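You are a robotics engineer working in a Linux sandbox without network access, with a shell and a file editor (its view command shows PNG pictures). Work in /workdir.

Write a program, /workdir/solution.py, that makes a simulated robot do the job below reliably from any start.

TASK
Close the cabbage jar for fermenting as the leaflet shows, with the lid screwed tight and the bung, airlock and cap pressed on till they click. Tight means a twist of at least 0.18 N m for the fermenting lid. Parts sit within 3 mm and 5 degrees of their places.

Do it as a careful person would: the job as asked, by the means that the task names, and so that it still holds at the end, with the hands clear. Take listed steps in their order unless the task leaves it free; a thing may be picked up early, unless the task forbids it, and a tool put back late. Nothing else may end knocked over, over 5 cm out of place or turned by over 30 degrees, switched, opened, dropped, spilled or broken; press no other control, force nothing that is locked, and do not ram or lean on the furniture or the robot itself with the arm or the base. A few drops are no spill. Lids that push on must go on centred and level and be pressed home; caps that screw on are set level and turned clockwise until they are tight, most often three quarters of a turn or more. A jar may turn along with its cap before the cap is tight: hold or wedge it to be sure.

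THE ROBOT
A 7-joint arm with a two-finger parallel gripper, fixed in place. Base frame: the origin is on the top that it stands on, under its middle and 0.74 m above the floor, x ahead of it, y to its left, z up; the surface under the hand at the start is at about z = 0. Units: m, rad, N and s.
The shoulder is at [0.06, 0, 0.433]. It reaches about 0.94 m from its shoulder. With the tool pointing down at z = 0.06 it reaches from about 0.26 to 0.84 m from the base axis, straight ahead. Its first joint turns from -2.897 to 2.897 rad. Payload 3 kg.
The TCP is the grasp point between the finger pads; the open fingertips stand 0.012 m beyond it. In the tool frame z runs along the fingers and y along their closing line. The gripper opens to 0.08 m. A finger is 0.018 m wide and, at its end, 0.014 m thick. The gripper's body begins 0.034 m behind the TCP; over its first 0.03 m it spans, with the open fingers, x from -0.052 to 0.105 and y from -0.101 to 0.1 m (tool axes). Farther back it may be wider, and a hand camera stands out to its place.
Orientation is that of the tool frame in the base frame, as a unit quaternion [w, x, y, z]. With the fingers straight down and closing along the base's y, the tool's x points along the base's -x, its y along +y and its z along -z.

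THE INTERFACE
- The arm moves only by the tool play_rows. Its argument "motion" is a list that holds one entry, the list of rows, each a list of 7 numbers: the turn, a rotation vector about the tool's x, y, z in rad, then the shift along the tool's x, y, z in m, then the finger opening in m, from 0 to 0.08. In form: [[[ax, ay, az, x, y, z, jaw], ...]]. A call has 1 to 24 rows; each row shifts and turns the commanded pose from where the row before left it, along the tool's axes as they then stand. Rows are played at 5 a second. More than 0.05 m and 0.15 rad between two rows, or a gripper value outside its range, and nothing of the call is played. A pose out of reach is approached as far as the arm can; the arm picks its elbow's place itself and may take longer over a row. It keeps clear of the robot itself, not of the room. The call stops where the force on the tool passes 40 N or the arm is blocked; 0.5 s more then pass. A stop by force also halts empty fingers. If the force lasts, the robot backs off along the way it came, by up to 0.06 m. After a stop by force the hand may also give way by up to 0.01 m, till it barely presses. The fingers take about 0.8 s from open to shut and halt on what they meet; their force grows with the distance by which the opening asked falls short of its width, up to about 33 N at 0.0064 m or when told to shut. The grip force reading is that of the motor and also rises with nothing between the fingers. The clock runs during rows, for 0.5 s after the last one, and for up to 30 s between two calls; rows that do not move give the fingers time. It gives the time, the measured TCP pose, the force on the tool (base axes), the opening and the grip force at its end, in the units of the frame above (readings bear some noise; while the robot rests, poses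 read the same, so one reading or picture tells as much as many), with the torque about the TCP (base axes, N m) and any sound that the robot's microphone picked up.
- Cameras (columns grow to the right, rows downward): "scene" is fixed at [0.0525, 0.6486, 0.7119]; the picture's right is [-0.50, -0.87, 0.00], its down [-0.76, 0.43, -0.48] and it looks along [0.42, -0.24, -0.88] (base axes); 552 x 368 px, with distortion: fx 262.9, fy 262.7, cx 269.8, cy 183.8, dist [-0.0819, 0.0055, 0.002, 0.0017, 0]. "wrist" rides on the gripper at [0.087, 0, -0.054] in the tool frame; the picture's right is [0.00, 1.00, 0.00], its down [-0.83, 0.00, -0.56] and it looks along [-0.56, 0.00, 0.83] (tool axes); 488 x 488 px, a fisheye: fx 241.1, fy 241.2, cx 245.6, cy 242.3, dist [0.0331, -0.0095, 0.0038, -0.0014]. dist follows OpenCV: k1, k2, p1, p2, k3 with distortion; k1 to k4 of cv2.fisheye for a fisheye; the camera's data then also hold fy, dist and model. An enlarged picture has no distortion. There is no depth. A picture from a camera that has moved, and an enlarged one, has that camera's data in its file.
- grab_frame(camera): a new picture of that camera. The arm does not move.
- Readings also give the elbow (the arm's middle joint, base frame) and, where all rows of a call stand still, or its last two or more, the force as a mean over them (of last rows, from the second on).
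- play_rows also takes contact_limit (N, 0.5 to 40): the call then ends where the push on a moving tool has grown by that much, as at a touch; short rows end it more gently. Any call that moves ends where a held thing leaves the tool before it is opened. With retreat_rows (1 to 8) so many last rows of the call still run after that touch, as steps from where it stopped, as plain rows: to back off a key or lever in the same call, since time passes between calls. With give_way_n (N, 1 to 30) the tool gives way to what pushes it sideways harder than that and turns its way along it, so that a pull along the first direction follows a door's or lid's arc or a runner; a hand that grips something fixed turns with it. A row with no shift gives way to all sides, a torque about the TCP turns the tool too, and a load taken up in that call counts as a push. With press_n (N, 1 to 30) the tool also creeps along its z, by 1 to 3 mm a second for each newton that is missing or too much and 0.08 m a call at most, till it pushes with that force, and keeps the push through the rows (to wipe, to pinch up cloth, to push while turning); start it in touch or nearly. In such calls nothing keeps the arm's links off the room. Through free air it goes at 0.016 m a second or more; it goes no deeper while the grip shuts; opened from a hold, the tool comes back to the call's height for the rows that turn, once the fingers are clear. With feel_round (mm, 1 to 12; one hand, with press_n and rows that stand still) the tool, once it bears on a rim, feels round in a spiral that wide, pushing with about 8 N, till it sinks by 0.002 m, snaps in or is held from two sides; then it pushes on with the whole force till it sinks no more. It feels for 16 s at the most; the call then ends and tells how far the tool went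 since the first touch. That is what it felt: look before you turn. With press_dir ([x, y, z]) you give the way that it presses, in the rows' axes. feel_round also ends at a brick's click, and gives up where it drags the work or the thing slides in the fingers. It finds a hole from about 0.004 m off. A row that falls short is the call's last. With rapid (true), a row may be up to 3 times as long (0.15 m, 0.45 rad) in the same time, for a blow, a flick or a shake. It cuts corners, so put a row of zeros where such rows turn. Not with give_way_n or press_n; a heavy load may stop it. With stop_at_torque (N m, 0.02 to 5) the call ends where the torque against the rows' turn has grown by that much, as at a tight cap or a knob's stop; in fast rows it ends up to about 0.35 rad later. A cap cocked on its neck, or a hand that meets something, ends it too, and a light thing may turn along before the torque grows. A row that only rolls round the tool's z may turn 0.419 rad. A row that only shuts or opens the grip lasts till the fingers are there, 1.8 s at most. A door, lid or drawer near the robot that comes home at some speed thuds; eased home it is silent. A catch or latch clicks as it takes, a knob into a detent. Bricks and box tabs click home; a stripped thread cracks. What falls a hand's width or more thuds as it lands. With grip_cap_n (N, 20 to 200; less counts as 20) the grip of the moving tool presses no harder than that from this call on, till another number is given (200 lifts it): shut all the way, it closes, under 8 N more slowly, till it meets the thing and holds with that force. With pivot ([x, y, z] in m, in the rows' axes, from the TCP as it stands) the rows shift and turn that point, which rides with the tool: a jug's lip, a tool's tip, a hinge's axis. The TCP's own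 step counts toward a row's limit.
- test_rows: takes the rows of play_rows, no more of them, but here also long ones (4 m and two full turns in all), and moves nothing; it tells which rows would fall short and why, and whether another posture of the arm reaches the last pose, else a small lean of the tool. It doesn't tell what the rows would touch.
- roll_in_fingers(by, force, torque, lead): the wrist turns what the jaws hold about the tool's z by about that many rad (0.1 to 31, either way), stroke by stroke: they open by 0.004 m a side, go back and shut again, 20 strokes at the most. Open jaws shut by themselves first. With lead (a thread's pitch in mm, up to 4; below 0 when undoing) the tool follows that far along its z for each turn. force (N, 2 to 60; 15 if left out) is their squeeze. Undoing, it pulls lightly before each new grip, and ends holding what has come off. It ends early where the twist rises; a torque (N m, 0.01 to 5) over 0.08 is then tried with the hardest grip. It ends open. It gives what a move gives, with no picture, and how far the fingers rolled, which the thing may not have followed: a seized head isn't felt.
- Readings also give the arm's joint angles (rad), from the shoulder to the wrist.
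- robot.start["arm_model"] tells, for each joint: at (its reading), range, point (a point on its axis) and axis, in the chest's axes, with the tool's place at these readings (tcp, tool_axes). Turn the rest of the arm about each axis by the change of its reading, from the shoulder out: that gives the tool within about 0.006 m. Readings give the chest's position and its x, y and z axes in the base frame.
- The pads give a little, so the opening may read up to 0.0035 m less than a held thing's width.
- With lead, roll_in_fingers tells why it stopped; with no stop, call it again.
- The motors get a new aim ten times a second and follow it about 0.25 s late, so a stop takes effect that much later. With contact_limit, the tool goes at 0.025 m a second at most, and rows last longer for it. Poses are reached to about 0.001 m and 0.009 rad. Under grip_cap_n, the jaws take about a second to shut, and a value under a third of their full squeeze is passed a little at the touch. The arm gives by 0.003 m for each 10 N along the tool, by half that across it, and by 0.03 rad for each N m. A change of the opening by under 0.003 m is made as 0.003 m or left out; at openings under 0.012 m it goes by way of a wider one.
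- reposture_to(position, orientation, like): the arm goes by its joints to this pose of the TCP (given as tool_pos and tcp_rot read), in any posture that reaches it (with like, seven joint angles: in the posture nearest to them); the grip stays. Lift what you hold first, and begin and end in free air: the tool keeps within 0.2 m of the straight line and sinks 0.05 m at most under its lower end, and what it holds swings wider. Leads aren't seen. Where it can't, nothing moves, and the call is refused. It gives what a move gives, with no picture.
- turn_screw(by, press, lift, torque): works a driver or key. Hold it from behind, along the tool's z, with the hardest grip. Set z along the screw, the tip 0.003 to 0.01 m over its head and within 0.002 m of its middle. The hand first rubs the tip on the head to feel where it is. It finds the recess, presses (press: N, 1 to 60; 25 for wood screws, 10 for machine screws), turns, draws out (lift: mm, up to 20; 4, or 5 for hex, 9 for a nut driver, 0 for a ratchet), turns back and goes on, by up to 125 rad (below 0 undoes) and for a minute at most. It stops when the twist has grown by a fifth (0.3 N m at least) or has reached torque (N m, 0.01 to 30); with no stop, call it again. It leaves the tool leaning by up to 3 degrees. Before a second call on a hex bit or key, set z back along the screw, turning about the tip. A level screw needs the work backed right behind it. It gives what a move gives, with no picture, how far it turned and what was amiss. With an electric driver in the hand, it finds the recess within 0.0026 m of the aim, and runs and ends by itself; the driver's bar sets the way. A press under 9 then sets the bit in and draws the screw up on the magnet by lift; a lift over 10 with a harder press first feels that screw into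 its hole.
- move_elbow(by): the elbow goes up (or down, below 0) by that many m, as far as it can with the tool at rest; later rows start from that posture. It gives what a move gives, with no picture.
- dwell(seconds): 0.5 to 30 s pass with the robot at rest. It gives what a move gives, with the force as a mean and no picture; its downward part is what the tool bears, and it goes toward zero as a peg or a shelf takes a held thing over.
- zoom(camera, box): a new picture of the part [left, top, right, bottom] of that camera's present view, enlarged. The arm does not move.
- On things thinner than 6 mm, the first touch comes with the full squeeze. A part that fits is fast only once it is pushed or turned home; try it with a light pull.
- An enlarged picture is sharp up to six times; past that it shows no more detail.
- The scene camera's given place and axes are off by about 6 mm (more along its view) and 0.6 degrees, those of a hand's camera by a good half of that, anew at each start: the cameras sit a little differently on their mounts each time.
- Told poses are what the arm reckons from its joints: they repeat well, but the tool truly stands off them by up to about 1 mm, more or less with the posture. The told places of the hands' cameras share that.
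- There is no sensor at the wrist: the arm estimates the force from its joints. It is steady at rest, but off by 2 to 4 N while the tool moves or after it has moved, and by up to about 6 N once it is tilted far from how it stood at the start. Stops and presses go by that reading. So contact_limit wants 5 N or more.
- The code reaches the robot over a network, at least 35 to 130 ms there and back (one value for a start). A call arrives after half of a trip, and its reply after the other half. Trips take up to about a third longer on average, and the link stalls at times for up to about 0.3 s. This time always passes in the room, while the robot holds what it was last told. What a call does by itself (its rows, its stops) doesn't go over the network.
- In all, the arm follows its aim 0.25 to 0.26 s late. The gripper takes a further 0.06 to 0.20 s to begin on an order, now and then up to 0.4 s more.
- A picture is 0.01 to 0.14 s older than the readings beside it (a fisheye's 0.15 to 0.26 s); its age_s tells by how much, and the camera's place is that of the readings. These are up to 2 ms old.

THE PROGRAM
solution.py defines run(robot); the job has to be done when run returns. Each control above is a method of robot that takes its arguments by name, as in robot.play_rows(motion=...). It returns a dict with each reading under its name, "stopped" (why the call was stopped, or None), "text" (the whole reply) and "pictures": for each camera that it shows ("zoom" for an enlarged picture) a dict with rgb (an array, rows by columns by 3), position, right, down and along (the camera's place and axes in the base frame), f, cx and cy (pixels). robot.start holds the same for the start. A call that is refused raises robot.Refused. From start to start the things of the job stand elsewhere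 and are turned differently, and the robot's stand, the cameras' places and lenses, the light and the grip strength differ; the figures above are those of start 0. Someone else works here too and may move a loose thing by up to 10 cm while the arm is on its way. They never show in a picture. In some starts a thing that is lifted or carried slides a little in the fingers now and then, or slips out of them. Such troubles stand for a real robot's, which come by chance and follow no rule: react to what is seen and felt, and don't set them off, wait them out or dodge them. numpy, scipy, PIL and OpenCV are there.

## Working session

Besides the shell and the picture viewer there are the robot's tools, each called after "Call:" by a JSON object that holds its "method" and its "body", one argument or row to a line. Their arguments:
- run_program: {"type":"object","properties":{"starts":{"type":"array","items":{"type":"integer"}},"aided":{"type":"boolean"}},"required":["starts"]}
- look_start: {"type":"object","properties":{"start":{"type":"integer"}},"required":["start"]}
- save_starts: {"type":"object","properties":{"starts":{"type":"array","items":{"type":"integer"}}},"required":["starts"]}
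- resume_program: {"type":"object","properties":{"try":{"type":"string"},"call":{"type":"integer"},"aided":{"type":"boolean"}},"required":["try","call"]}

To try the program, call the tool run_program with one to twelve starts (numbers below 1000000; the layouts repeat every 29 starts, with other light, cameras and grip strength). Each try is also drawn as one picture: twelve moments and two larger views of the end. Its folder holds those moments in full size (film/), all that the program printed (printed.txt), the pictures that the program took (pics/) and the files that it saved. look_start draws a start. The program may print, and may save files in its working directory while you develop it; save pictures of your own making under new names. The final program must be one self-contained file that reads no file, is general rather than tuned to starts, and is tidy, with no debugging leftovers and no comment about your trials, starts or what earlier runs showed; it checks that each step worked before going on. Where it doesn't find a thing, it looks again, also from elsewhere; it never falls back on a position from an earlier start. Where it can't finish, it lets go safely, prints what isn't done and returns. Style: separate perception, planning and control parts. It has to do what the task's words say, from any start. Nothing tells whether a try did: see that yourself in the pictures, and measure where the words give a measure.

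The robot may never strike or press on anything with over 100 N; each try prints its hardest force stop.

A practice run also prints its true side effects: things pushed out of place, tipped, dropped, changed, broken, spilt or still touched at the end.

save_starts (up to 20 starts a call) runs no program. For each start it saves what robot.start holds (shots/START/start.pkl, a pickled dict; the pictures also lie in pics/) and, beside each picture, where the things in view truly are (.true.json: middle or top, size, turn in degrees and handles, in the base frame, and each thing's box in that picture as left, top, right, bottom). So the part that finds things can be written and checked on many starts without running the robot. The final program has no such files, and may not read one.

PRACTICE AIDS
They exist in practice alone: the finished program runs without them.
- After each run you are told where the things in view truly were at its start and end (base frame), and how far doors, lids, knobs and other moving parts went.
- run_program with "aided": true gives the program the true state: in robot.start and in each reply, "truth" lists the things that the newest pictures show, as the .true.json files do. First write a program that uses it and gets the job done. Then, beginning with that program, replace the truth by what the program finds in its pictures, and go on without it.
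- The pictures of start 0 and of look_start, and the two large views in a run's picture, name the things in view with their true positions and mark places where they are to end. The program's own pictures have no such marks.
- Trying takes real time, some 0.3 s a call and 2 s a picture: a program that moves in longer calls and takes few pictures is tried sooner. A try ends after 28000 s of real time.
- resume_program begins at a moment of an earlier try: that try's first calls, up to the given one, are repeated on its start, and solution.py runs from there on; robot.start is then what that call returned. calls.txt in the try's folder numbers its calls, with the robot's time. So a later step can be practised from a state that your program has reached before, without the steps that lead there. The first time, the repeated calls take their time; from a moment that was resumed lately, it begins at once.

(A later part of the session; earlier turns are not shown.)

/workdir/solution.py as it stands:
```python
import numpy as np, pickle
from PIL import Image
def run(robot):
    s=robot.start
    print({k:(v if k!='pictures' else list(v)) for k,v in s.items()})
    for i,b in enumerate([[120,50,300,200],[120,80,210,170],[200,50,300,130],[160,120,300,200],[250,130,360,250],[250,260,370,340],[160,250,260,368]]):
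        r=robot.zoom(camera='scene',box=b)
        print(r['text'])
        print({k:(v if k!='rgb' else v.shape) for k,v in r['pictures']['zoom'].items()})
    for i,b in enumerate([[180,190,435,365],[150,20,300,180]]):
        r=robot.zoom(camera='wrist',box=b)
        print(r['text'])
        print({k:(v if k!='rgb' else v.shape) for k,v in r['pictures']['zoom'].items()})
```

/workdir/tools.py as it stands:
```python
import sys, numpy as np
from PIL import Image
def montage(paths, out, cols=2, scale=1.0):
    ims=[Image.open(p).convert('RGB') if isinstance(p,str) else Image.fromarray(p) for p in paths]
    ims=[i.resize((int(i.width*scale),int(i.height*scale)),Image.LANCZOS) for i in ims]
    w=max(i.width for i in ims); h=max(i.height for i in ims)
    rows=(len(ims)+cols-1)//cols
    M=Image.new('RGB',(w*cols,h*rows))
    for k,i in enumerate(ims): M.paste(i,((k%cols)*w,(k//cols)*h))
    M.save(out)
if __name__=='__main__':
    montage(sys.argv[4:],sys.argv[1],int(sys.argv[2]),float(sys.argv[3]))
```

View /workdir/tmp/m1.png

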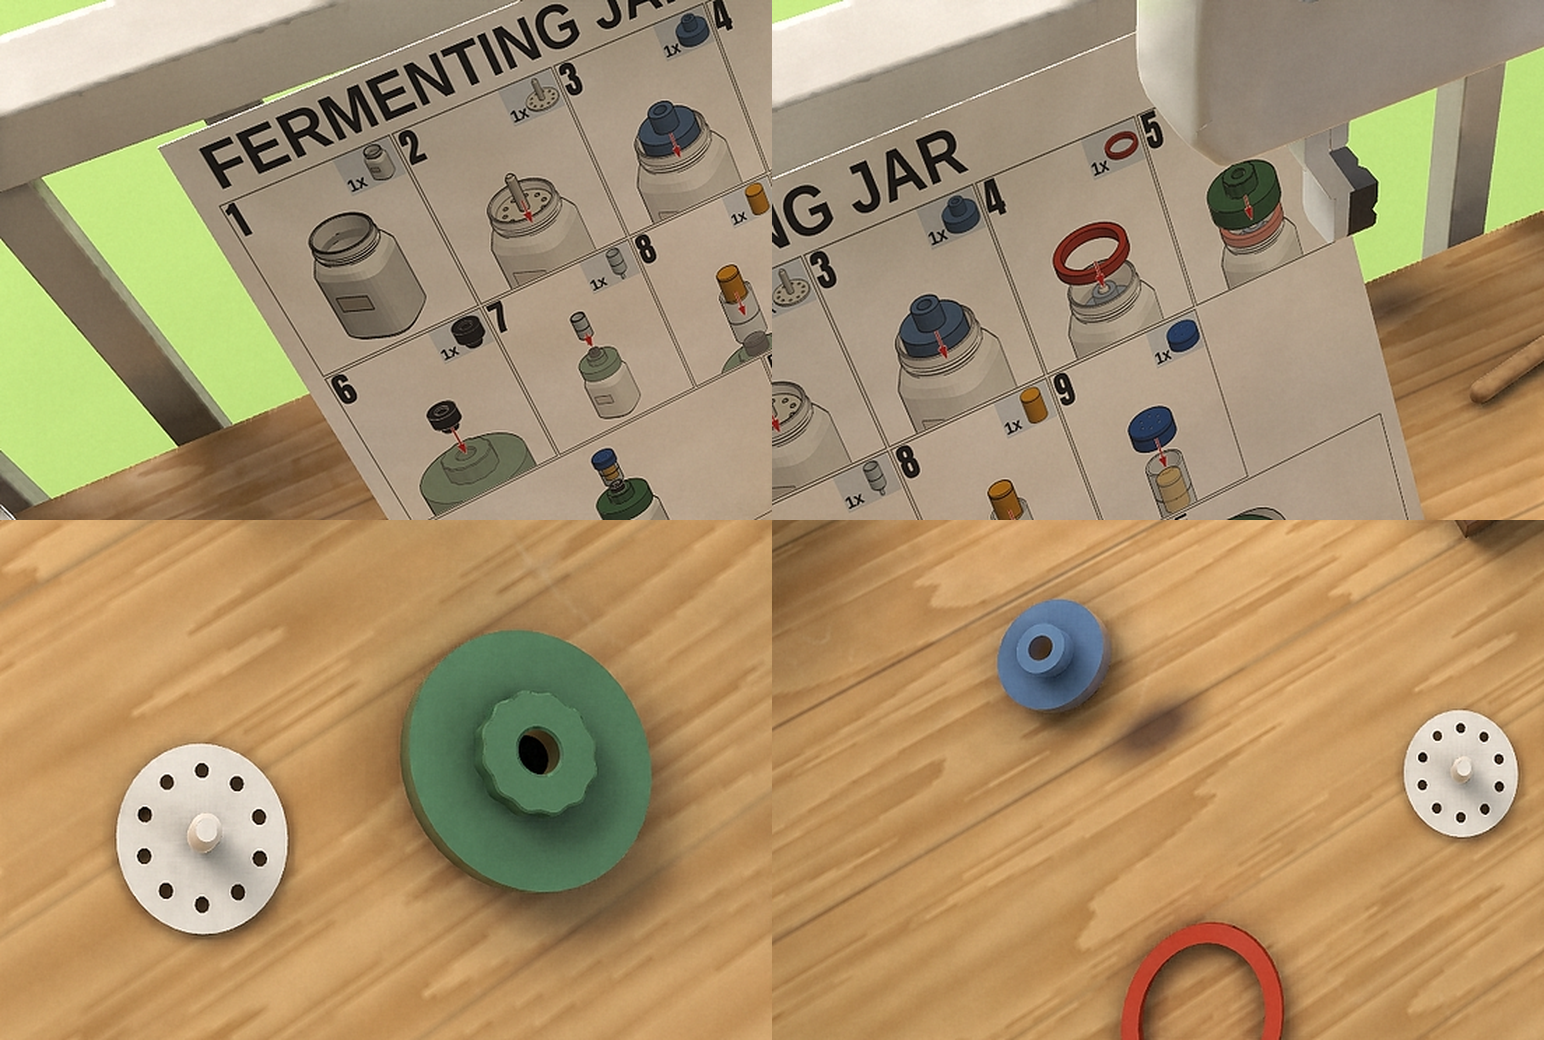

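View /workdir/tmp/m2.png

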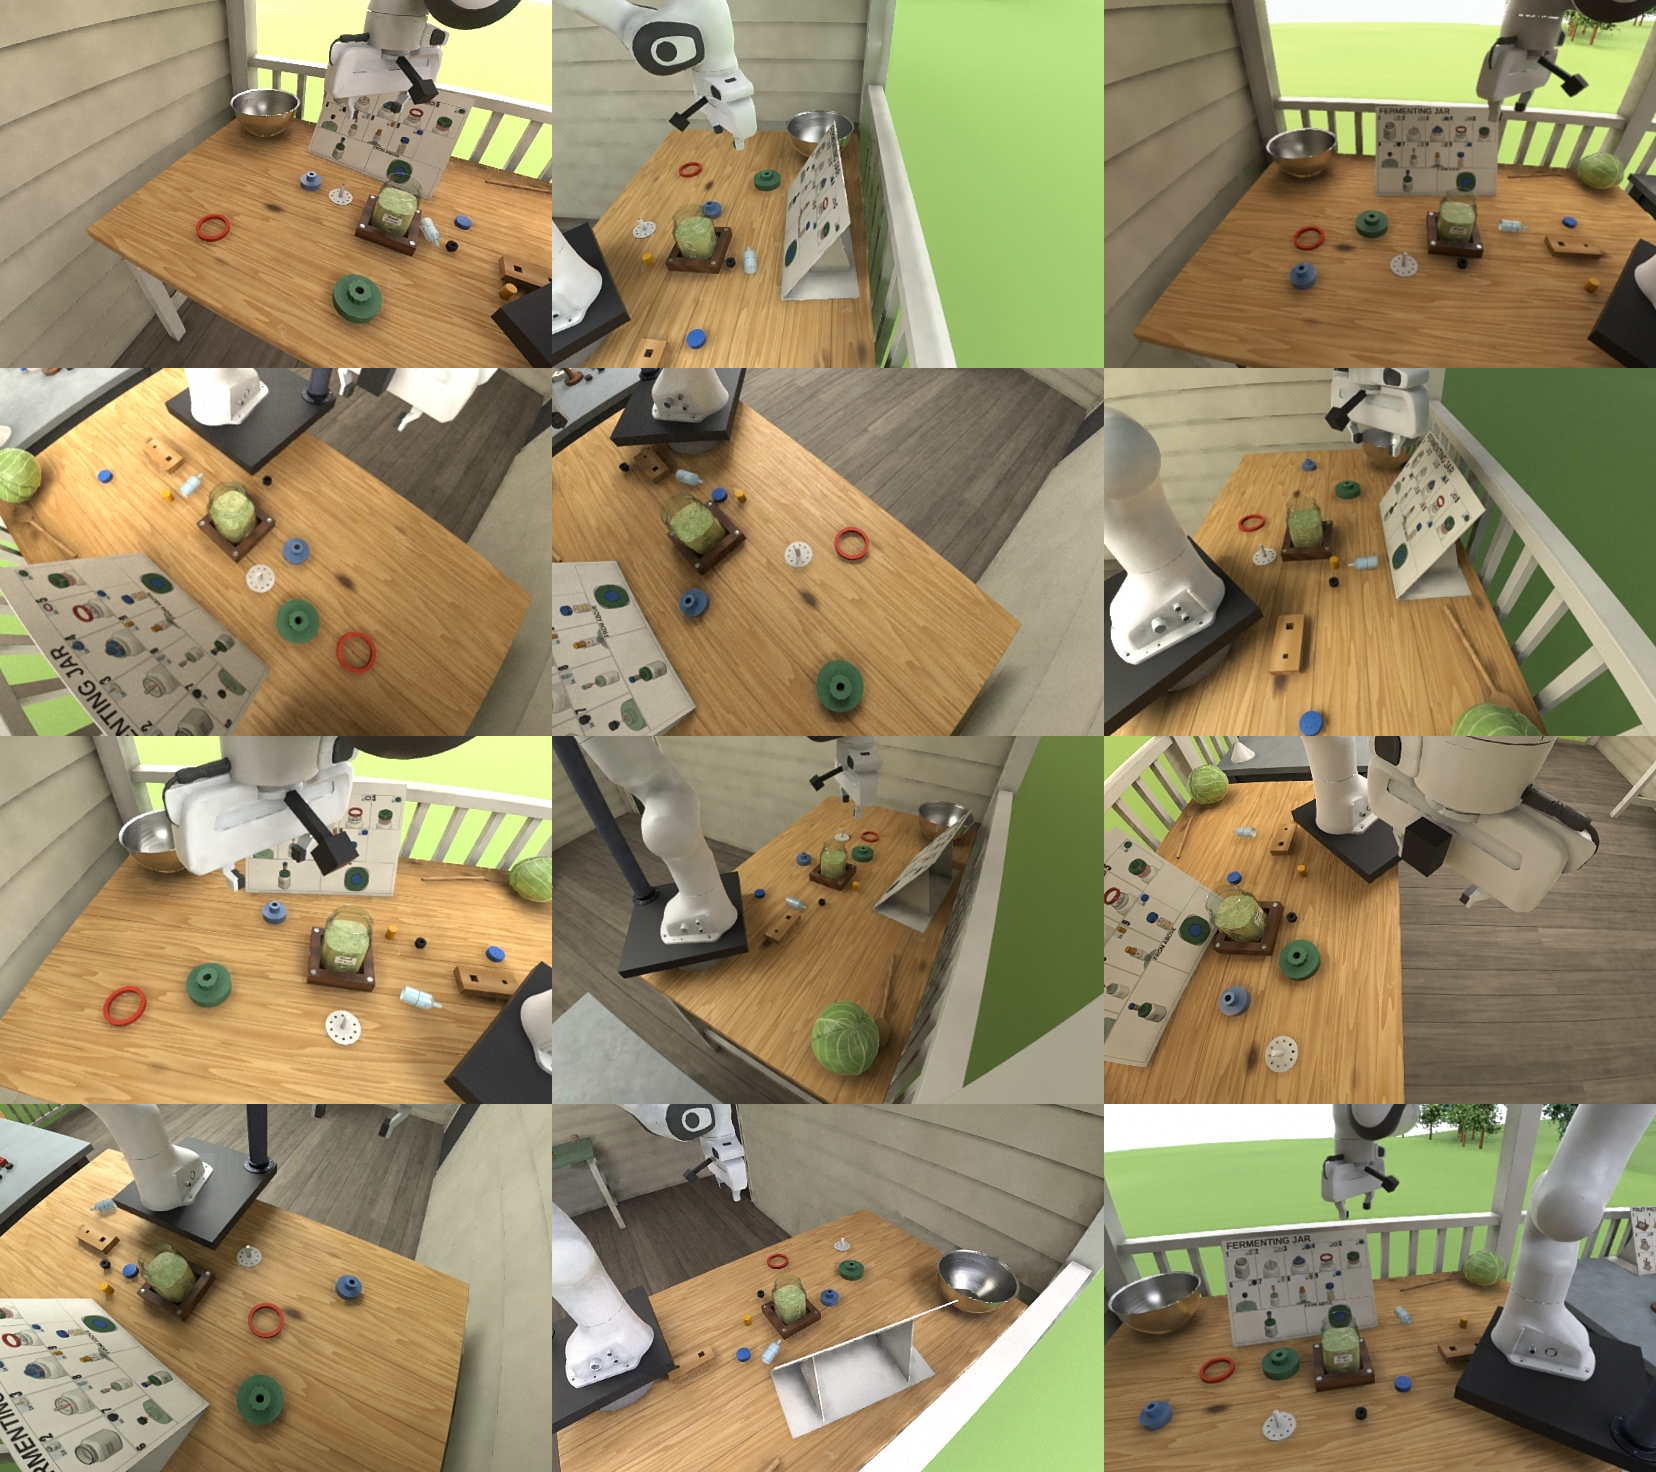

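```bash
cd /workdir; cat > lib0.py <<'EOF'
import numpy as np, pickle, cv2
from scipy.spatial.transform import Rotation as Rot
def q2R(q): return Rot.from_quat([q[1],q[2],q[3],q[0]]).as_matrix()
def R2q(R):
    q=Rot.from_matrix(R).as_quat(); return [q[3],q[0],q[1],q[2]]
def down(yaw,tilt=0):
    # yaw: base direction of tool x (camera side)
    x=np.array([np.cos(yaw),np.sin(yaw),0]); z=np.array([0,0,-1.]); R=np.stack([x,np.cross(z,x),z],1)
    return R@Rot.from_rotvec([0,tilt,0]).as_matrix()
class Arm:
    def __init__(s,robot):
        s.r=robot; s.last=robot.start; s.jaw=0.08; s.n=0
    def pose(s): return np.array(s.last['tool_pos']),q2R(s.last['tcp_rot'])
    def play(s,rows,**k):
        s.last=s.r.play_rows(motion=[[list(map(float,r)) for r in rows]],**k); return s.last
    def rows(s,p,R,step=0.04,astep=0.14,jaw=None):
        p0,R0=s.pose(); p=np.array(p,float)
        if jaw is not None: s.jaw=jaw
        rv=Rot.from_matrix(R0.T@R).as_rotvec()
        n=int(max(1,np.ceil(np.linalg.norm(p-p0)/step),np.ceil(np.linalg.norm(rv)/astep)))
        out=[]
        for i in range(n):
            Ri=R0@Rot.from_rotvec(rv*i/n).as_matrix()
            out.append([*(rv/n),*(Ri.T@(p-p0)/n),s.jaw])
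        return out
    def go(s,p,R=None,step=0.04,jaw=None,**k):
        if R is None: R=s.pose()[1]
        rows=s.rows(p,R,step,jaw=jaw)
        for i in range(0,len(rows),24):
            s.play(rows[i:i+24],**k)
            if s.last['stopped']: break
        p1,R1=s.pose()
        print('go',np.round(p,4),'err mm',np.round((p1-p)*1000,1),'deg',np.round(np.degrees(Rot.from_matrix(R1@R.T).as_rotvec()),2),'F',s.last['wrist_force'],'q',s.last['joint angles'],s.last['stopped'])
        return s.last
    def grip(s,jaw,**k):
        s.jaw=jaw; s.play([[0,0,0,0,0,0,jaw]],**k); print('grip',jaw,s.last['opening'],s.last['grasp_force'],s.last['wrist_force']); return s.last
def campose(pic):
    return np.array(pic['position']),np.stack([pic['right'],pic['down'],pic['along']],1)
CAMP=np.array([0.087,0,-0.054]); CAMR=np.array([[0,1,0],[-0.8267,0,-0.5627],[-0.5627,0,0.8267]]).T
def fish(pic,P):
    c,R=campose(pic); v=(np.atleast_2d(P)-c)@R
    r=np.hypot(v[:,0],v[:,1])+1e-12; th=np.arctan2(r,v[:,2]); k=pic['dist']
    td=th*(1+k[0]*th**2+k[1]*th**4+k[2]*th**6+k[3]*th**8)
    return np.stack([pic['cx']+pic['f']*td*v[:,0]/r,pic['cy']+pic['fy']*td*v[:,1]/r],1)
EOF
cat > body.py <<'EOF'
def run(robot):
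    a=Arm(robot); T={t['name']:t for t in robot.start['truth']}
    W=robot.start['pictures']['wrist']
    print({k:v for k,v in W.items() if k!='rgb'})
    def look(P,half):
        p,R=a.pose(); c=p+R@CAMP; RR=R@CAMR
        pic=dict(W,position=c,right=RR[:,0],down=RR[:,1],along=RR[:,2])
        u=fish(pic,P)[0]; h=max(41,half/np.linalg.norm(P-c)*241)
        r=robot.zoom(camera='wrist',box=[int(u[0]-h),int(u[1]-h),int(u[0]+h),int(u[1]+h)]); print(r['text'], list(r))
    r=a.go([0.3,0.45,0.35]); print(r['text']); print(list(r), list(r['pictures']))
    for n,half in [('airlock',0.05),('airlock cap',0.03),('airlock bell',0.03),('rubber bung',0.03),('cabbage jar',0.08),('fermenting lid',0.06),('follower disc',0.045),('rim seal',0.055),('stoneware weight',0.045)]:
        c=np.array(T[n]['centre']); R=down(np.pi)
        a.go([*a.pose()[0][:2],0.25]); 
        d=np.array([0.0,0,0]) 
        a.go([c[0],c[1],0.25],R)
        a.go([c[0],c[1],T[n]['foot_top_z'][1]+(0.05 if n not in('airlock bell',) else 0.12)],R)
        look(c,half)
    robot.grab_frame(camera='wrist')
EOF
cat lib0.py body.py > solution.py
```

```text
(no output)
```

Call:
{"method": "run_program", "body": {
  "starts": [0],
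  "aided": true
}}

```text
start 0: the program ran to its end; ended at 43 s after 38 calls; force stops 0; side effects: none; picture: runs/003_start0/film.png
truly, at the start (base frame, m): follower disc middle [0.067, 0.604, 0.025], turned 113.0 degrees; stoneware weight middle [0.248, 0.79, 0.02], turned -61.0 degrees; rim seal middle [0.034, 0.787, 0.006], turned 141.0 degrees; airlock bell middle [0.279, 0.345, 0.016], turned 39.0 degrees; fermenting lid middle [0.027, 0.479, 0.021], turned 175.0 degrees; rubber bung middle [0.198, 0.327, 0.011], turned 63.0 degrees; airlock middle [0.394, 0.377, 0.017], turned 112.0 degrees; airlock cap middle [0.408, 0.252, 0.008], turned -145.0 degrees; cabbage jar middle [0.255, 0.46, 0.079], turned -90.0 degrees; leaflet middle [0.588, 0.507, 0.133], turned -86.0 degrees
truly, at the end (base frame, m): follower disc middle [0.067, 0.604, 0.025], turned 113.0 degrees; stoneware weight middle [0.248, 0.79, 0.02], turned -61.0 degrees; rim seal middle [0.034, 0.787, 0.006], turned 141.0 degrees; fermenting lid middle [0.027, 0.479, 0.021], turned 175.0 degrees; rubber bung middle [0.198, 0.327, 0.011], turned 63.0 degrees; airlock middle [0.394, 0.377, 0.017], turned 112.0 degrees; airlock cap middle [0.408, 0.252, 0.008], turned -145.0 degrees; cabbage jar middle [0.255, 0.46, 0.079], turned -90.0 degrees; kraut mixing bowl middle [0.56, 0.99, 0.063], turned -90.0 degrees
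 0.356, 2.395, -0.229, 0.466, 1.337] None
2.10 times; it has an f, cx and cy of its own ['stopped', 'text', '2.10 times; it has an f, cx and cy of its own', 'truth', 'pictures']
go [0.2551 0.4602 0.25  ] err mm [-0.2 -0.2  0.5] deg [0. 0. 0.] F [0.2, 0.9, -0.7] q [0.747, 0.171, 0.414, 2.4, -0.117, 0.585, 1.26] None
go [0.027 0.479 0.25 ] err mm [-0.6  0.  -1.5] deg [-0.   -0.46 -0.11] F [2.3, -0.9, 0.5] q [1.031, 0.143, 0.597, 2.463, -0.166, 0.567, 1.765] None
go [0.027 0.479 0.092] err mm [-0.1 -0.4 -0.4] deg [-0.34  0.23  0.  ] F [-0.4, -1.3, 1.9] q [1.468, 0.559, 0.12, 2.384, -0.281, 0.216, 1.845] None
2.32 times; it has an f, cx and cy of its own ['stopped', 'text', '2.32 times; it has an f, cx and cy of its own', 'truth', 'pictures']
go [0.0269 0.4786 0.25  ] err mm [-0.7 -0.9  0.8] deg [ 0.11 -0.   -0.11] F [-0.6, -0.2, -0.7] q [1.403, 0.112, 0.232, 2.468, -0.042, 0.569, 1.672] None
go [0.067 0.604 0.25 ] err mm [ 0.   0.9 -0.8] deg [-0.34 -0.11  0.  ] F [-0.6, -2.3, 1.4] q [1.375, 0.419, 0.19, 2.004, -0.117, 0.735, 1.637] None
go [0.067 0.604 0.099] err mm [-0.3  1.1  0.3] deg [ 0.34 -0.    0.57] F [-0.2, -0.2, 1.1] q [1.419, 0.735, 0.129, 1.951, -0.195, 0.459, 1.681] None
3.30 times; it has an f, cx and cy of its own ['stopped', 'text', '3.30 times; it has an f, cx and cy of its own', 'truth', 'pictures']
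go [0.0667 0.6051 0.25  ] err mm [ 0.  -1.2 -0.3] deg [-0.    0.11 -0.11] F [-0.2, -0.4, 1.0] q [1.367, 0.412, 0.199, 2.019, -0.119, 0.716, 1.63] None
go [0.034 0.787 0.25 ] err mm [-0.2  0.4  0.1] deg [0.   0.   0.11] F [-1.2, -1.8, 1.6] q [1.515, 1.035, 0.169, 0.927, -0.157, 1.19, 1.66] None
go [0.034 0.787 0.061] err mm [0.3 0.  0.3] deg [ 0.11 -0.    0.11] F [0.2, -0.6, 1.0] q [1.553, 1.485, 0.14, 0.586, -0.159, 1.073, 1.641] None
2.28 times; it has an f, cx and cy of its own ['stopped', 'text', '2.28 times; it has an f, cx and cy of its own', 'truth', 'pictures']
go [0.0343 0.787  0.25  ] err mm [-0.3  0.5  0.2] deg [-0.23  0.   -0.46] F [0.3, -0.5, -0.5] q [1.522, 1.035, 0.157, 0.925, -0.145, 1.192, 1.663] None
go [0.248 0.79  0.25 ] err mm [-19.2  -0.5   0.2] deg [ 0.11 -0.    0.34] F [-0.6, -0.2, 1.3] q [1.326, 1.281, 0.122, 0.473, -0.119, 1.389, 1.377] None
go [0.248 0.79  0.09 ] err mm [-12.8  -2.4 106.4] deg [ 0.11 -0.   -0.23] F [-0.8, -0.4, 0.6] q [1.33, 1.388, 0.093, 0.414, -0.094, 1.34, 1.372] None
5.37 times; it has an f, cx and cy of its own ['stopped', 'text', '5.37 times; it has an f, cx and cy of its own', 'truth', 'pictures']
```

```bash
cd /workdir; cat runs/003_start0/printed.txt | head -60; ls runs/003_start0/pics; cat runs/003_start0/calls.txt | head -20; python3 tools.py tmp/m1.png 3 1.1 runs/003_start0/pics/*_zoom.png
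```

```text
{'position': array([0.2962, 0.391 , 0.4499]), 'right': array([ 0.002 ,  1.    , -0.0015]), 'down': array([ 8.267e-01, -8.000e-04,  5.628e-01]), 'along': array([ 0.5627, -0.0024, -0.8267]), 'f': 241.1, 'cx': 245.6, 'cy': 242.3, 'fy': 241.2, 'dist': array([ 0.0331, -0.0095,  0.0038, -0.0014]), 'model': 'fisheye', 'age_s': 0.193}
go [0.3  0.45 0.35] err mm [-0.5 -0.3 -0.8] deg [-0.11 -0.11  0.  ] F [0.3, -2.1, 1.0] q [0.922, -0.009, 0.161, 2.306, 0.0, 0.845, 1.084] None
time: 1.3
tool_pos: [0.2995, 0.4497, 0.3492]
tcp_rot: [0.001, 0.001, 1.0, -0.001]
wrist_force: [0.3, -2.1, 1.0]
torque: [0.18, 0.11, -0.11]
opening: 0.08
grasp_force: 0.0
joint angles: [0.922, -0.009, 0.161, 2.306, 0.0, 0.845, 1.084]
elbow: [0.0969, 0.0711, 0.7499]
joints allow a turn about the tool's z of: [0.873, -4.712]
chest position: [0.0001, 0.0001, 0.433]
chest axes: [[1.0, 0.0001, 0.0], [-0.0001, 1.0, 0.0], [0.0, 0.0, 1.0]]
['stopped', 'text', 'time', 'tool_pos', 'tcp_rot', 'wrist_force', 'torque', 'opening', 'grasp_force', 'joint angles', 'elbow', "joints allow a turn about the tool's z of", 'chest position', 'chest axes', 'truth', 'pictures'] []
go [0.2995 0.4497 0.25  ] err mm [0.9 0.8 0.6] deg [ 0.11  0.11 -0.  ] F [-1.7, 0.2, -0.1] q [0.916, 0.185, 0.162, 2.361, -0.054, 0.599, 1.121] None
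go [0.394 0.377 0.25 ] err mm [-0.6 -0.2 -0.3] deg [0.11 0.11 0.  ] F [-2.4, -0.9, 0.6] q [0.759, 0.168, 0.086, 2.388, -0.021, 0.586, 0.862] None
go [0.394 0.377 0.084] err mm [0.2 0.  0.3] deg [-0.11  0.   -0.11] F [0.0, -0.7, 3.0] q [0.794, 0.606, 0.037, 2.304, -0.093, 0.234, 0.915] None
2.81 times; it has an f, cx and cy of its own ['stopped', 'text', '2.81 times; it has an f, cx and cy of its own', 'truth', 'pictures']
go [0.3942 0.377  0.25  ] err mm [-0.5 -0.5  0.1] deg [ 0.11 -0.11  0.  ] F [0.4, 0.6, 0.5] q [0.75, 0.168, 0.094, 2.389, -0.03, 0.586, 0.867] None
go [0.408 0.252 0.25 ] err mm [ 0.5 -0.3  0. ] deg [ 0.    0.   -0.11] F [-0.6, 1.2, 0.7] q [0.616, -0.009, 0.01, 2.632, 0.002, 0.518, 0.627] None
go [0.408 0.252 0.065] err mm [-0.8  0.   0.6] deg [0.   0.   0.46] F [-0.1, -0.2, 1.9] q [0.637, 0.578, -0.003, 2.519, 0.031, 0.045, 0.595] None
4.61 times; it has an f, cx and cy of its own ['stopped', 'text', '4.61 times; it has an f, cx and cy of its own', 'truth', 'pictures']
go [0.4072 0.252  0.25  ] err mm [1.4 1.5 0. ] deg [-0.12  0.11  0.  ] F [0.4, -0.2, 0.3] q [0.654, -0.005, -0.026, 2.627, 0.0, 0.52, 0.621] None
go [0.279 0.345 0.25 ] err mm [ 0.1 -0.6 -0.5] deg [-0.11  0.   -0.23] F [0.1, -1.6, 0.9] q [0.822, -0.061, 0.187, 2.7, 0.023, 0.504, 0.991] None
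go [0.279 0.345 0.151] err mm [-0.2  0.2 -0.1] deg [ 0.11 -0.11  0.34] F [-0.2, -0.6, 2.5] q [0.845, 0.265, 0.126, 2.674, -0.162, 0.204, 1.121] None
5.69 times; it has an f, cx and cy of its own ['stopped', 'text', '5.69 times; it has an f, cx and cy of its own', 'truth', 'pictures']
go [0.2788 0.3452 0.25  ] err mm [-0.4 -0.2  0.3] deg [0.11 0.   0.  ] F [-1.1, -0.5, 0.1] q [0.787, -0.065, 0.225, 2.702, 0.03, 0.499, 0.981] None
go [0.198 0.327 0.25 ] err mm [0.8 0.5 0.3] deg [-0.23  0.   -0.34] F [-0.3, -0.2, 1.7] q [0.93, -0.211, 0.267, 2.861, 0.113, 0.489, 1.096] None
go [0.198 0.327 0.071] err mm [-0.4  0.1 -0.9] deg [ 0.11 -0.23  0.11] F [0.6, -1.9, 2.0] q [1.176, 0.518, -0.091, 2.723, -0.401, -0.108, 1.494] None
4.64 times; it has an f, cx and cy of its own ['stopped', 'text', '4.64 times; it has an f, cx and cy of its own', 'truth', 'pictures']
go [0.1976 0.3271 0.25  ] err mm [-0.4  0.5  0.7] deg [-0.   -0.    0.11] F [-0.9, -0.3, -0.9] q [0.817, -0.223, 0.4, 2.866, 0.18, 0.485, 1.047] None
go [0.255 0.46  0.25 ] err mm [1.3 0.1 0. ] deg [0.   0.34 0.11] F [0.3, -2.1, 1.6] q [0.747, 0.176, 0.41, 2.395, -0.119, 0.592, 1.248] None
go [0.255 0.46  0.198] err mm [ 0.1  0.2 -0.6] deg [ 0.23  0.23 -0.34] F [0.6, -2.5, 2.4] q [0.785, 0.309, 0.356, 2.395, -0.229, 0.466, 1.337] None
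2.10 times; it has an f, cx and cy of its own ['stopped', 'text', '2.10 times; it has an f, cx and cy of its own', 'truth', 'pictures']
go [0.2551 0.4602 0.25  ] err mm [-0.2 -0.2  0.5] deg [0. 0. 0.] F [0.2, 0.9, -0.7] q [0.747, 0.171, 0.414, 2.4, -0.117, 0.585, 1.26] None
go [0.027 0.479 0.25 ] err mm [-0.6  0.  -1.5] deg [-0.   -0.46 -0.11] F [2.3, -0.9, 0.5] q [1.031, 0.143, 0.597, 2.463, -0.166, 0.567, 1.765] None
go [0.027 0.479 0.092] err mm [-0.1 -0.4 -0.4] deg [-0.34  0.23  0.  ] F [-0.4, -1.3, 1.9] q [1.468, 0.559, 0.12, 2.384, -0.281, 0.216, 1.845] None
2.32 times; it has an f, cx and cy of its own ['stopped', 'text', '2.32 times; it has an f, cx and cy of its own', 'truth', 'pictures']
go [0.0269 0.4786 0.25  ] err mm [-0.7 -0.9  0.8] deg [ 0.11 -0.   -0.11] F [-0.6, -0.2, -0.7] q [1.403, 0.112, 0.232, 2.468, -0.042, 0.569, 1.672] None
go [0.067 0.604 0.25 ] err mm [ 0.   0.9 -0.8] deg [-0.34 -0.11  0.  ] F [-0.6, -2.3, 1.4] q [1.375, 0.419, 0.19, 2.004, -0.117, 0.735, 1.637] None
go [0.067 0.604 0.099] err mm [-0.3  1.1  0.3] deg [ 0.34 -0.    0.57] F [-0.2, -0.2, 1.1] q [1.419, 0.735, 0.129, 1.951, -0.195, 0.459, 1.681] None
3.30 times; it has an f, cx and cy of its own ['stopped', 'text', '3.30 times; it has an f, cx and cy of its own', 'truth', 'pictures']
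go [0.0667 0.6051 0.25  ] err mm [ 0.  -1.2 -0.3] deg [-0.    0.11 -0.11] F [-0.2, -0.4, 1.0] q [1.367, 0.412, 0.199, 2.019, -0.119, 0.716, 1.63] None
go [0.034 0.787 0.25 ] err mm [-0.2  0.4  0.1] deg [0.   0.   0.11] F [-1.2, -1.8, 1.6] q [1.515, 1.035, 0.169, 0.927, -0.157, 1.19, 1.66] None
go [0.034 0.787 0.061] err mm [0.3 0.  0.3] deg [ 0.11 -0.    0.11] F [0.2, -0.6, 1.0] q [1.553, 1.485, 0.14, 0.586, -0.159, 1.073, 1.641] None
2.28 times; it has an f, cx and cy of its own ['stopped', 'text', '2.28 times; it has an f, cx and cy of its own', 'truth', 'pictures']
go [0.0343 0.787  0.25  ] err mm [-0.3  0.5  0.2] deg [-0.23  0.   -0.46] F [0.3, -0.5, -0.5] q [1.522, 1.035, 0.157, 0.925, -0.145, 1.192, 1.663] None
go [0.248 0.79  0.25 ] err mm [-19.2  -0.5   0.2] deg [ 0.11 -0.    0.34] F [-0.6, -0.2, 1.3] q [1.326, 1.281, 0.122, 0.473, -0.119, 1.389, 1.377] None
go [0.248 0.79  0.09 ] err mm [-12.8  -2.4 106.4] deg [ 0.11 -0.   -0.23] F [-0.8, -0.4, 0.6] q [1.33, 1.388, 0.093, 0.414, -0.094, 1.34, 1.372] None
5.37 times; it has an f, cx and cy of its own ['stopped', 'text', '5.37 times; it has an f, cx and cy of its own', 'truth', 'pictures']
000_scene.json
000_scene.png
000_wrist.json
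000_wrist.png
006_zoom.json
006_zoom.png
010_zoom.json
010_zoom.png
015_zoom.json
015_zoom.png
020_zoom.json
020_zoom.png
025_zoom.json
025_zoom.png
030_zoom.json
030_zoom.png
034_zoom.json
034_zoom.png
039_zoom.json
039_zoom.png
044_zoom.json
044_zoom.png
045_wrist.json
045_wrist.png
1 1.3 s play_rows
2 2.5 s play_rows
3 3.6 s play_rows
4 5.2 s play_rows
5 5.3 s zoom
6 6.9 s play_rows
7 8.4 s play_rows
8 10.2 s play_rows
9 10.2 s zoom
10 12.6 s play_rows
11 14.7 s play_rows
12 16.7 s play_rows
13 16.7 s zoom
14 17.9 s play_rows
15 19.1 s play_rows
16 20.6 s play_rows
17 20.7 s zoom
18 22.4 s play_rows
19 23.8 s play_rows
20 24.7 s play_rows
```

View /workdir/tmp/m1.png

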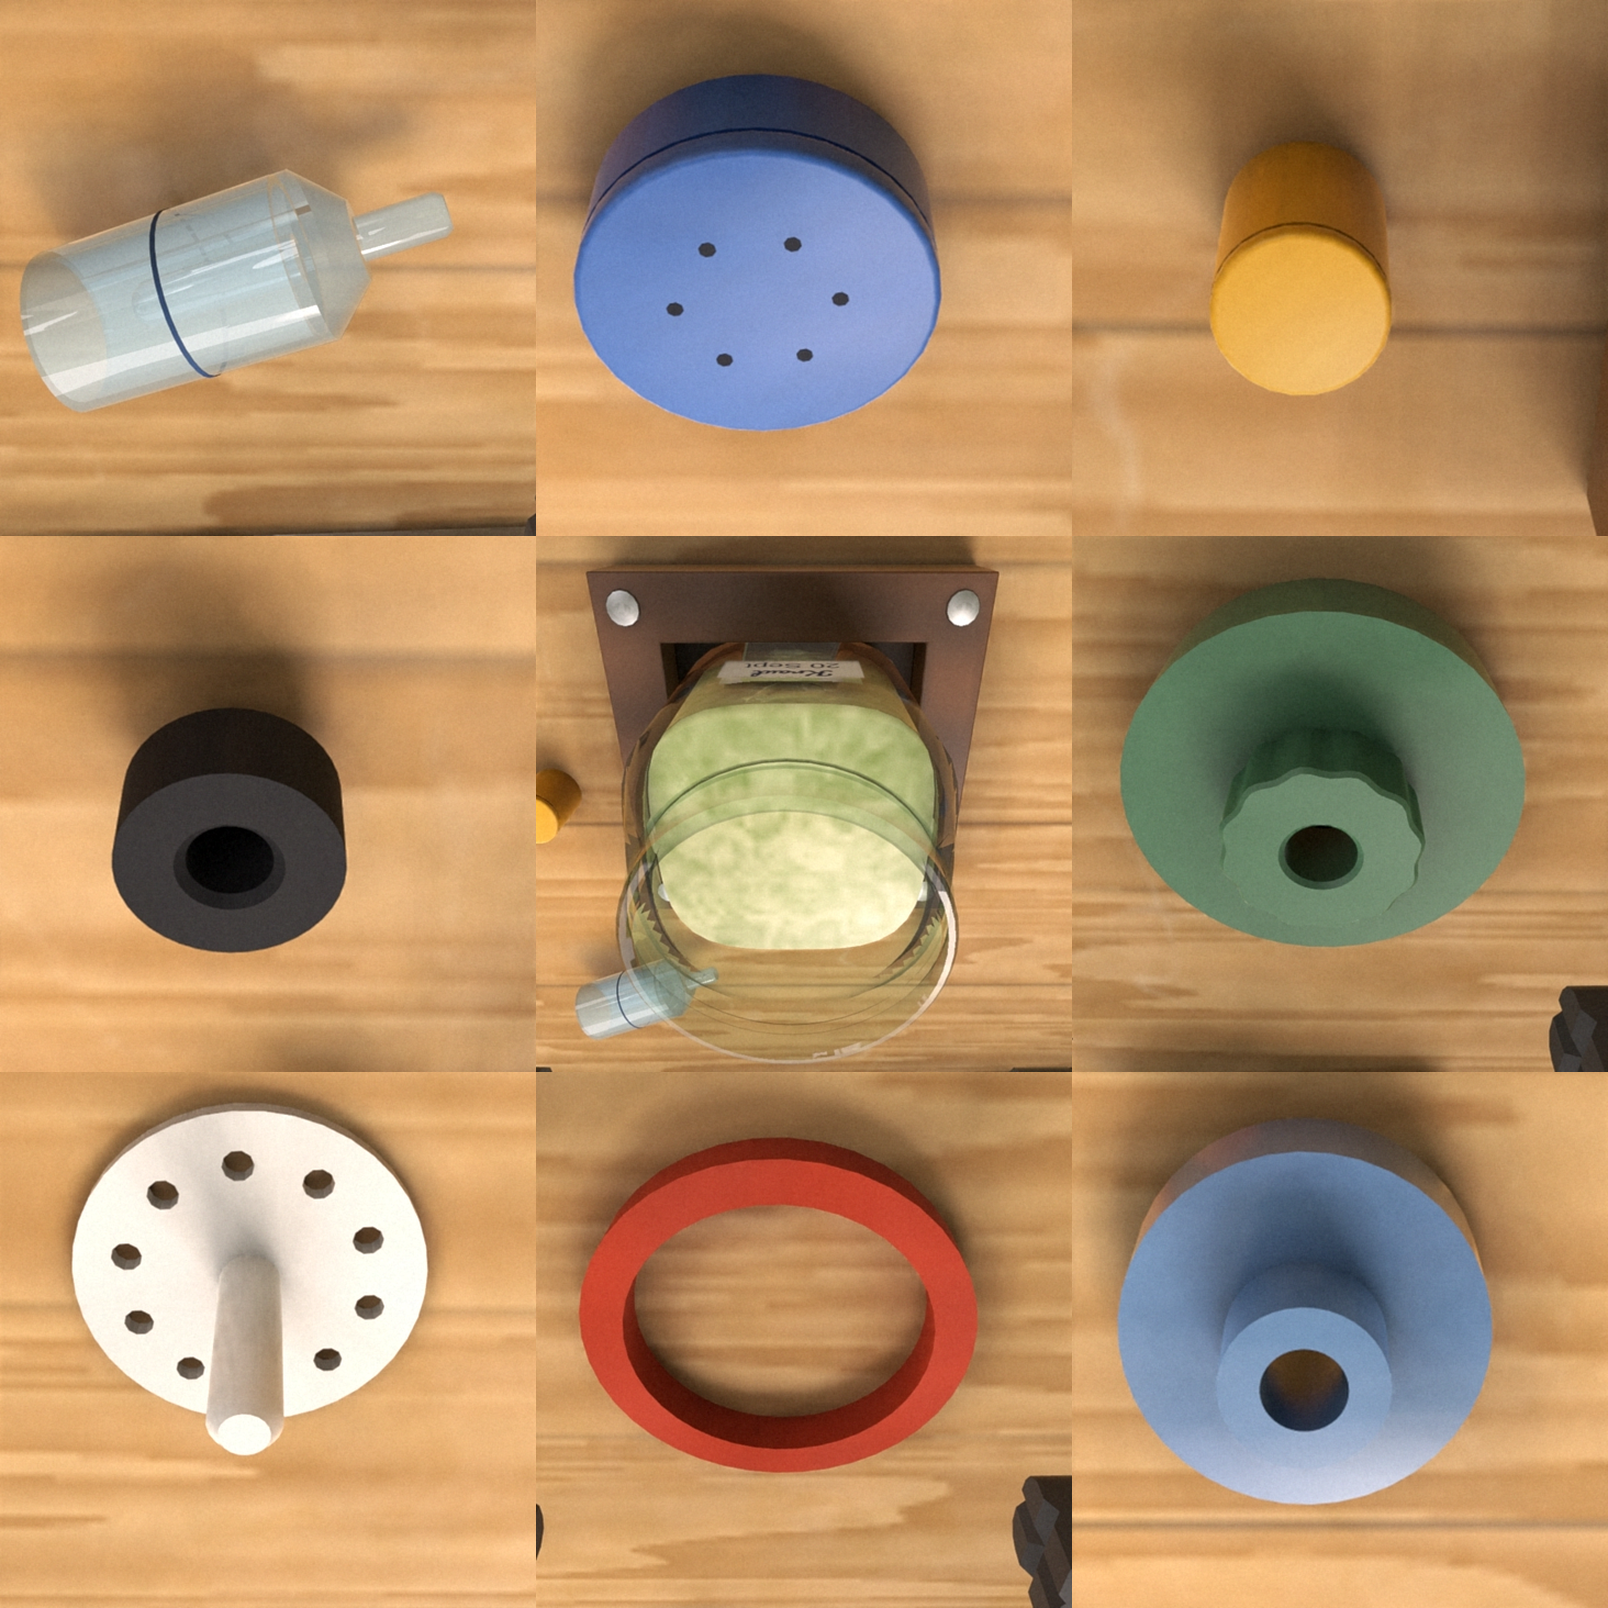

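```bash
cd /workdir; python3 - <<'EOF'
import pickle,json,numpy as np
names=['follower disc','stoneware weight','rim seal','fermenting lid','rubber bung','airlock','airlock bell','airlock cap','cabbage jar','leaflet']
for s in range(15):
    d=pickle.load(open(f'/workdir/shots/{s}/start.pkl','rb'))
    T={}
    for c in ('scene','wrist'):
        for t in json.load(open(f'/workdir/shots/{s}/pics/000_{c}.true.json'))['things']: T[t['name']]=t
    print(s,'start',d['tool_pos'],'pt0',d['arm_model']['point'][0],'jaryaw',T['cabbage jar']['yaw'], [n for n in T if n not in names])
    print('   '+' | '.join(f"{n.split()[-1][:4]} {T[n]['centre'][0]:.2f},{T[n]['centre'][1]:.2f} r{np.hypot(T[n]['centre'][0]-.06,T[n]['centre'][1]):.2f}"+(f" t{T[n]['tilt']}" if T[n]['tilt'] else '') if n in T else n+' ???' for n in names))
    print('   ',set((n,tuple(T[n]['size'])) for n in T)-(S0 if s else set()))
    if s==0: S0=set((n,tuple(T[n]['size'])) for n in T)
EOF
python3 tools.py tmp/m2.png 4 0.85 shots/{1,2,3,4,5,6,7,8,9,10,11,12,13,14}/pics/000_wrist.png shots/{13,14}/pics/000_scene.png
```

```text
0 start [0.3823, 0.3907, 0.3962] pt0 [0.06, 0.0, 0.0] jaryaw -90.0 []
   disc 0.07,0.60 r0.60 | weig 0.25,0.79 r0.81 | seal 0.03,0.79 r0.79 | lid 0.03,0.48 r0.48 | bung 0.20,0.33 r0.35 | airl 0.39,0.38 r0.50 t90 | bell 0.28,0.34 r0.41 | cap 0.41,0.25 r0.43 | jar 0.26,0.46 r0.50 | leaf 0.59,0.51 r0.73
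    {('follower disc', (0.068, 0.068, 0.049)), ('fermenting lid', (0.095, 0.095, 0.042)), ('leaflet', (0.42, 0.193, 0.265)), ('stoneware weight', (0.064, 0.064, 0.04)), ('airlock cap', (0.04, 0.04, 0.015)), ('rim seal', (0.086, 0.086, 0.011)), ('rubber bung', (0.025, 0.025, 0.021)), ('cabbage jar', (0.094, 0.094, 0.138)), ('airlock bell', (0.023, 0.023, 0.031)), ('airlock', (0.034, 0.034, 0.079))}
1 start [0.4494, 0.3339, 0.3368] pt0 [0.06, 0.0, 0.0] jaryaw -135.0 []
   disc 0.57,0.28 r0.59 | weig 0.66,0.34 r0.68 | seal 0.56,0.65 r0.82 | lid 0.28,0.40 r0.46 | bung 0.32,0.11 r0.29 | airl 0.37,0.13 r0.34 t90 | bell 0.18,0.09 r0.15 | cap 0.38,0.01 r0.32 | jar 0.43,0.22 r0.43 | leaf 0.71,0.08 r0.65
    set()
2 start [0.4813, -0.0589, 0.3551] pt0 [0.06, 0.0, 0.0] jaryaw -135.0 []
   disc 0.27,0.20 r0.29 | weig 0.46,0.13 r0.42 | seal 0.51,0.40 r0.60 | lid 0.68,0.14 r0.64 | bung 0.40,-0.09 r0.36 | airl 0.45,-0.12 r0.41 t90 | bell 0.24,0.06 r0.19 | cap 0.24,-0.22 r0.29 | jar 0.36,0.00 r0.30 | leaf 0.65,-0.17 r0.61
    set()
3 start [0.4399, 0.158, 0.3928] pt0 [0.06, 0.0, 0.0] jaryaw -135.0 []
   disc 0.52,0.32 r0.56 | weig 0.64,0.54 r0.79 | seal 0.75,0.47 r0.83 | lid 0.68,0.30 r0.69 | bung 0.42,0.21 r0.42 | airl 0.41,-0.02 r0.35 t90 | bell 0.18,0.02 r0.12 | cap 0.31,-0.19 r0.31 | jar 0.51,0.14 r0.47 | leaflet ???
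    set()
4 start [0.0609, 0.3998, 0.3245] pt0 [0.06, 0.0, 0.0] jaryaw -90.0 []
   disc 0.31,0.40 r0.47 | weig 0.21,0.42 r0.44 | seal 0.29,0.67 r0.71 | lid 0.33,0.53 r0.59 | bung 0.10,0.23 r0.23 | airl 0.25,0.08 r0.20 t90 | bell 0.32,0.06 r0.27 | cap 0.40,-0.15 r0.37 | jar 0.26,0.26 r0.33 | leaflet ???
    set()
5 start [0.0797, -0.4581, 0.3874] pt0 [0.06, 0.0, 0.0] jaryaw 135.0 []
   disc 0.34,-0.45 r0.53 | weig 0.11,-0.57 r0.57 | seal 0.48,-0.42 r0.59 | lid 0.43,-0.73 r0.82 | bung -0.20,-0.16 r0.31 | airl 0.03,-0.22 r0.22 t90 | bell 0.18,-0.28 r0.31 | cap 0.12,-0.27 r0.28 | jar 0.11,-0.40 r0.40 | leaf -0.07,-0.68 r0.70
    set()
6 start [0.4548, -0.1708, 0.3481] pt0 [0.06, 0.0, 0.0] jaryaw -135.0 []
   disc 0.28,0.09 r0.24 | weig 0.72,0.43 r0.79 | seal 0.34,0.26 r0.38 | lid 0.69,0.15 r0.64 | bung 0.34,-0.14 r0.31 | airl 0.43,-0.15 r0.40 t90 | bell 0.38,-0.09 r0.34 | cap 0.08,-0.34 r0.34 | jar 0.40,0.04 r0.34 | leaf 0.62,-0.21 r0.59
    set()
7 start [0.448, 0.3359, 0.3481] pt0 [0.06, 0.0, 0.0] jaryaw -135.0 []
   disc 0.32,0.25 r0.36 | weig 0.64,0.18 r0.61 | seal 0.61,0.59 r0.80 | lid 0.55,0.42 r0.64 | bung 0.35,-0.05 r0.29 | airl 0.26,0.08 r0.21 t90 | bell 0.41,-0.01 r0.35 | cap 0.22,-0.18 r0.24 | jar 0.43,0.14 r0.40 | leaflet ???
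    set()
8 start [0.4849, 0.0211, 0.3868] pt0 [0.06, 0.0, 0.0] jaryaw -135.0 ['drying block']
   disc 0.63,0.49 r0.75 | weig 0.42,0.35 r0.50 | seal 0.76,0.45 r0.84 | lid 0.67,0.32 r0.69 | bung 0.42,0.07 r0.36 | airl 0.33,0.08 r0.28 t90 | bell 0.56,0.11 r0.52 | cap 0.21,0.18 r0.23 | jar 0.51,0.22 r0.50 | leaf 0.81,0.05 r0.75
    {('drying block', (0.13, 0.06, 0.022))}Traceback (most recent call last):
  File "<stdin>", line 8, in <module>
KeyError: 'cabbage jar'
```

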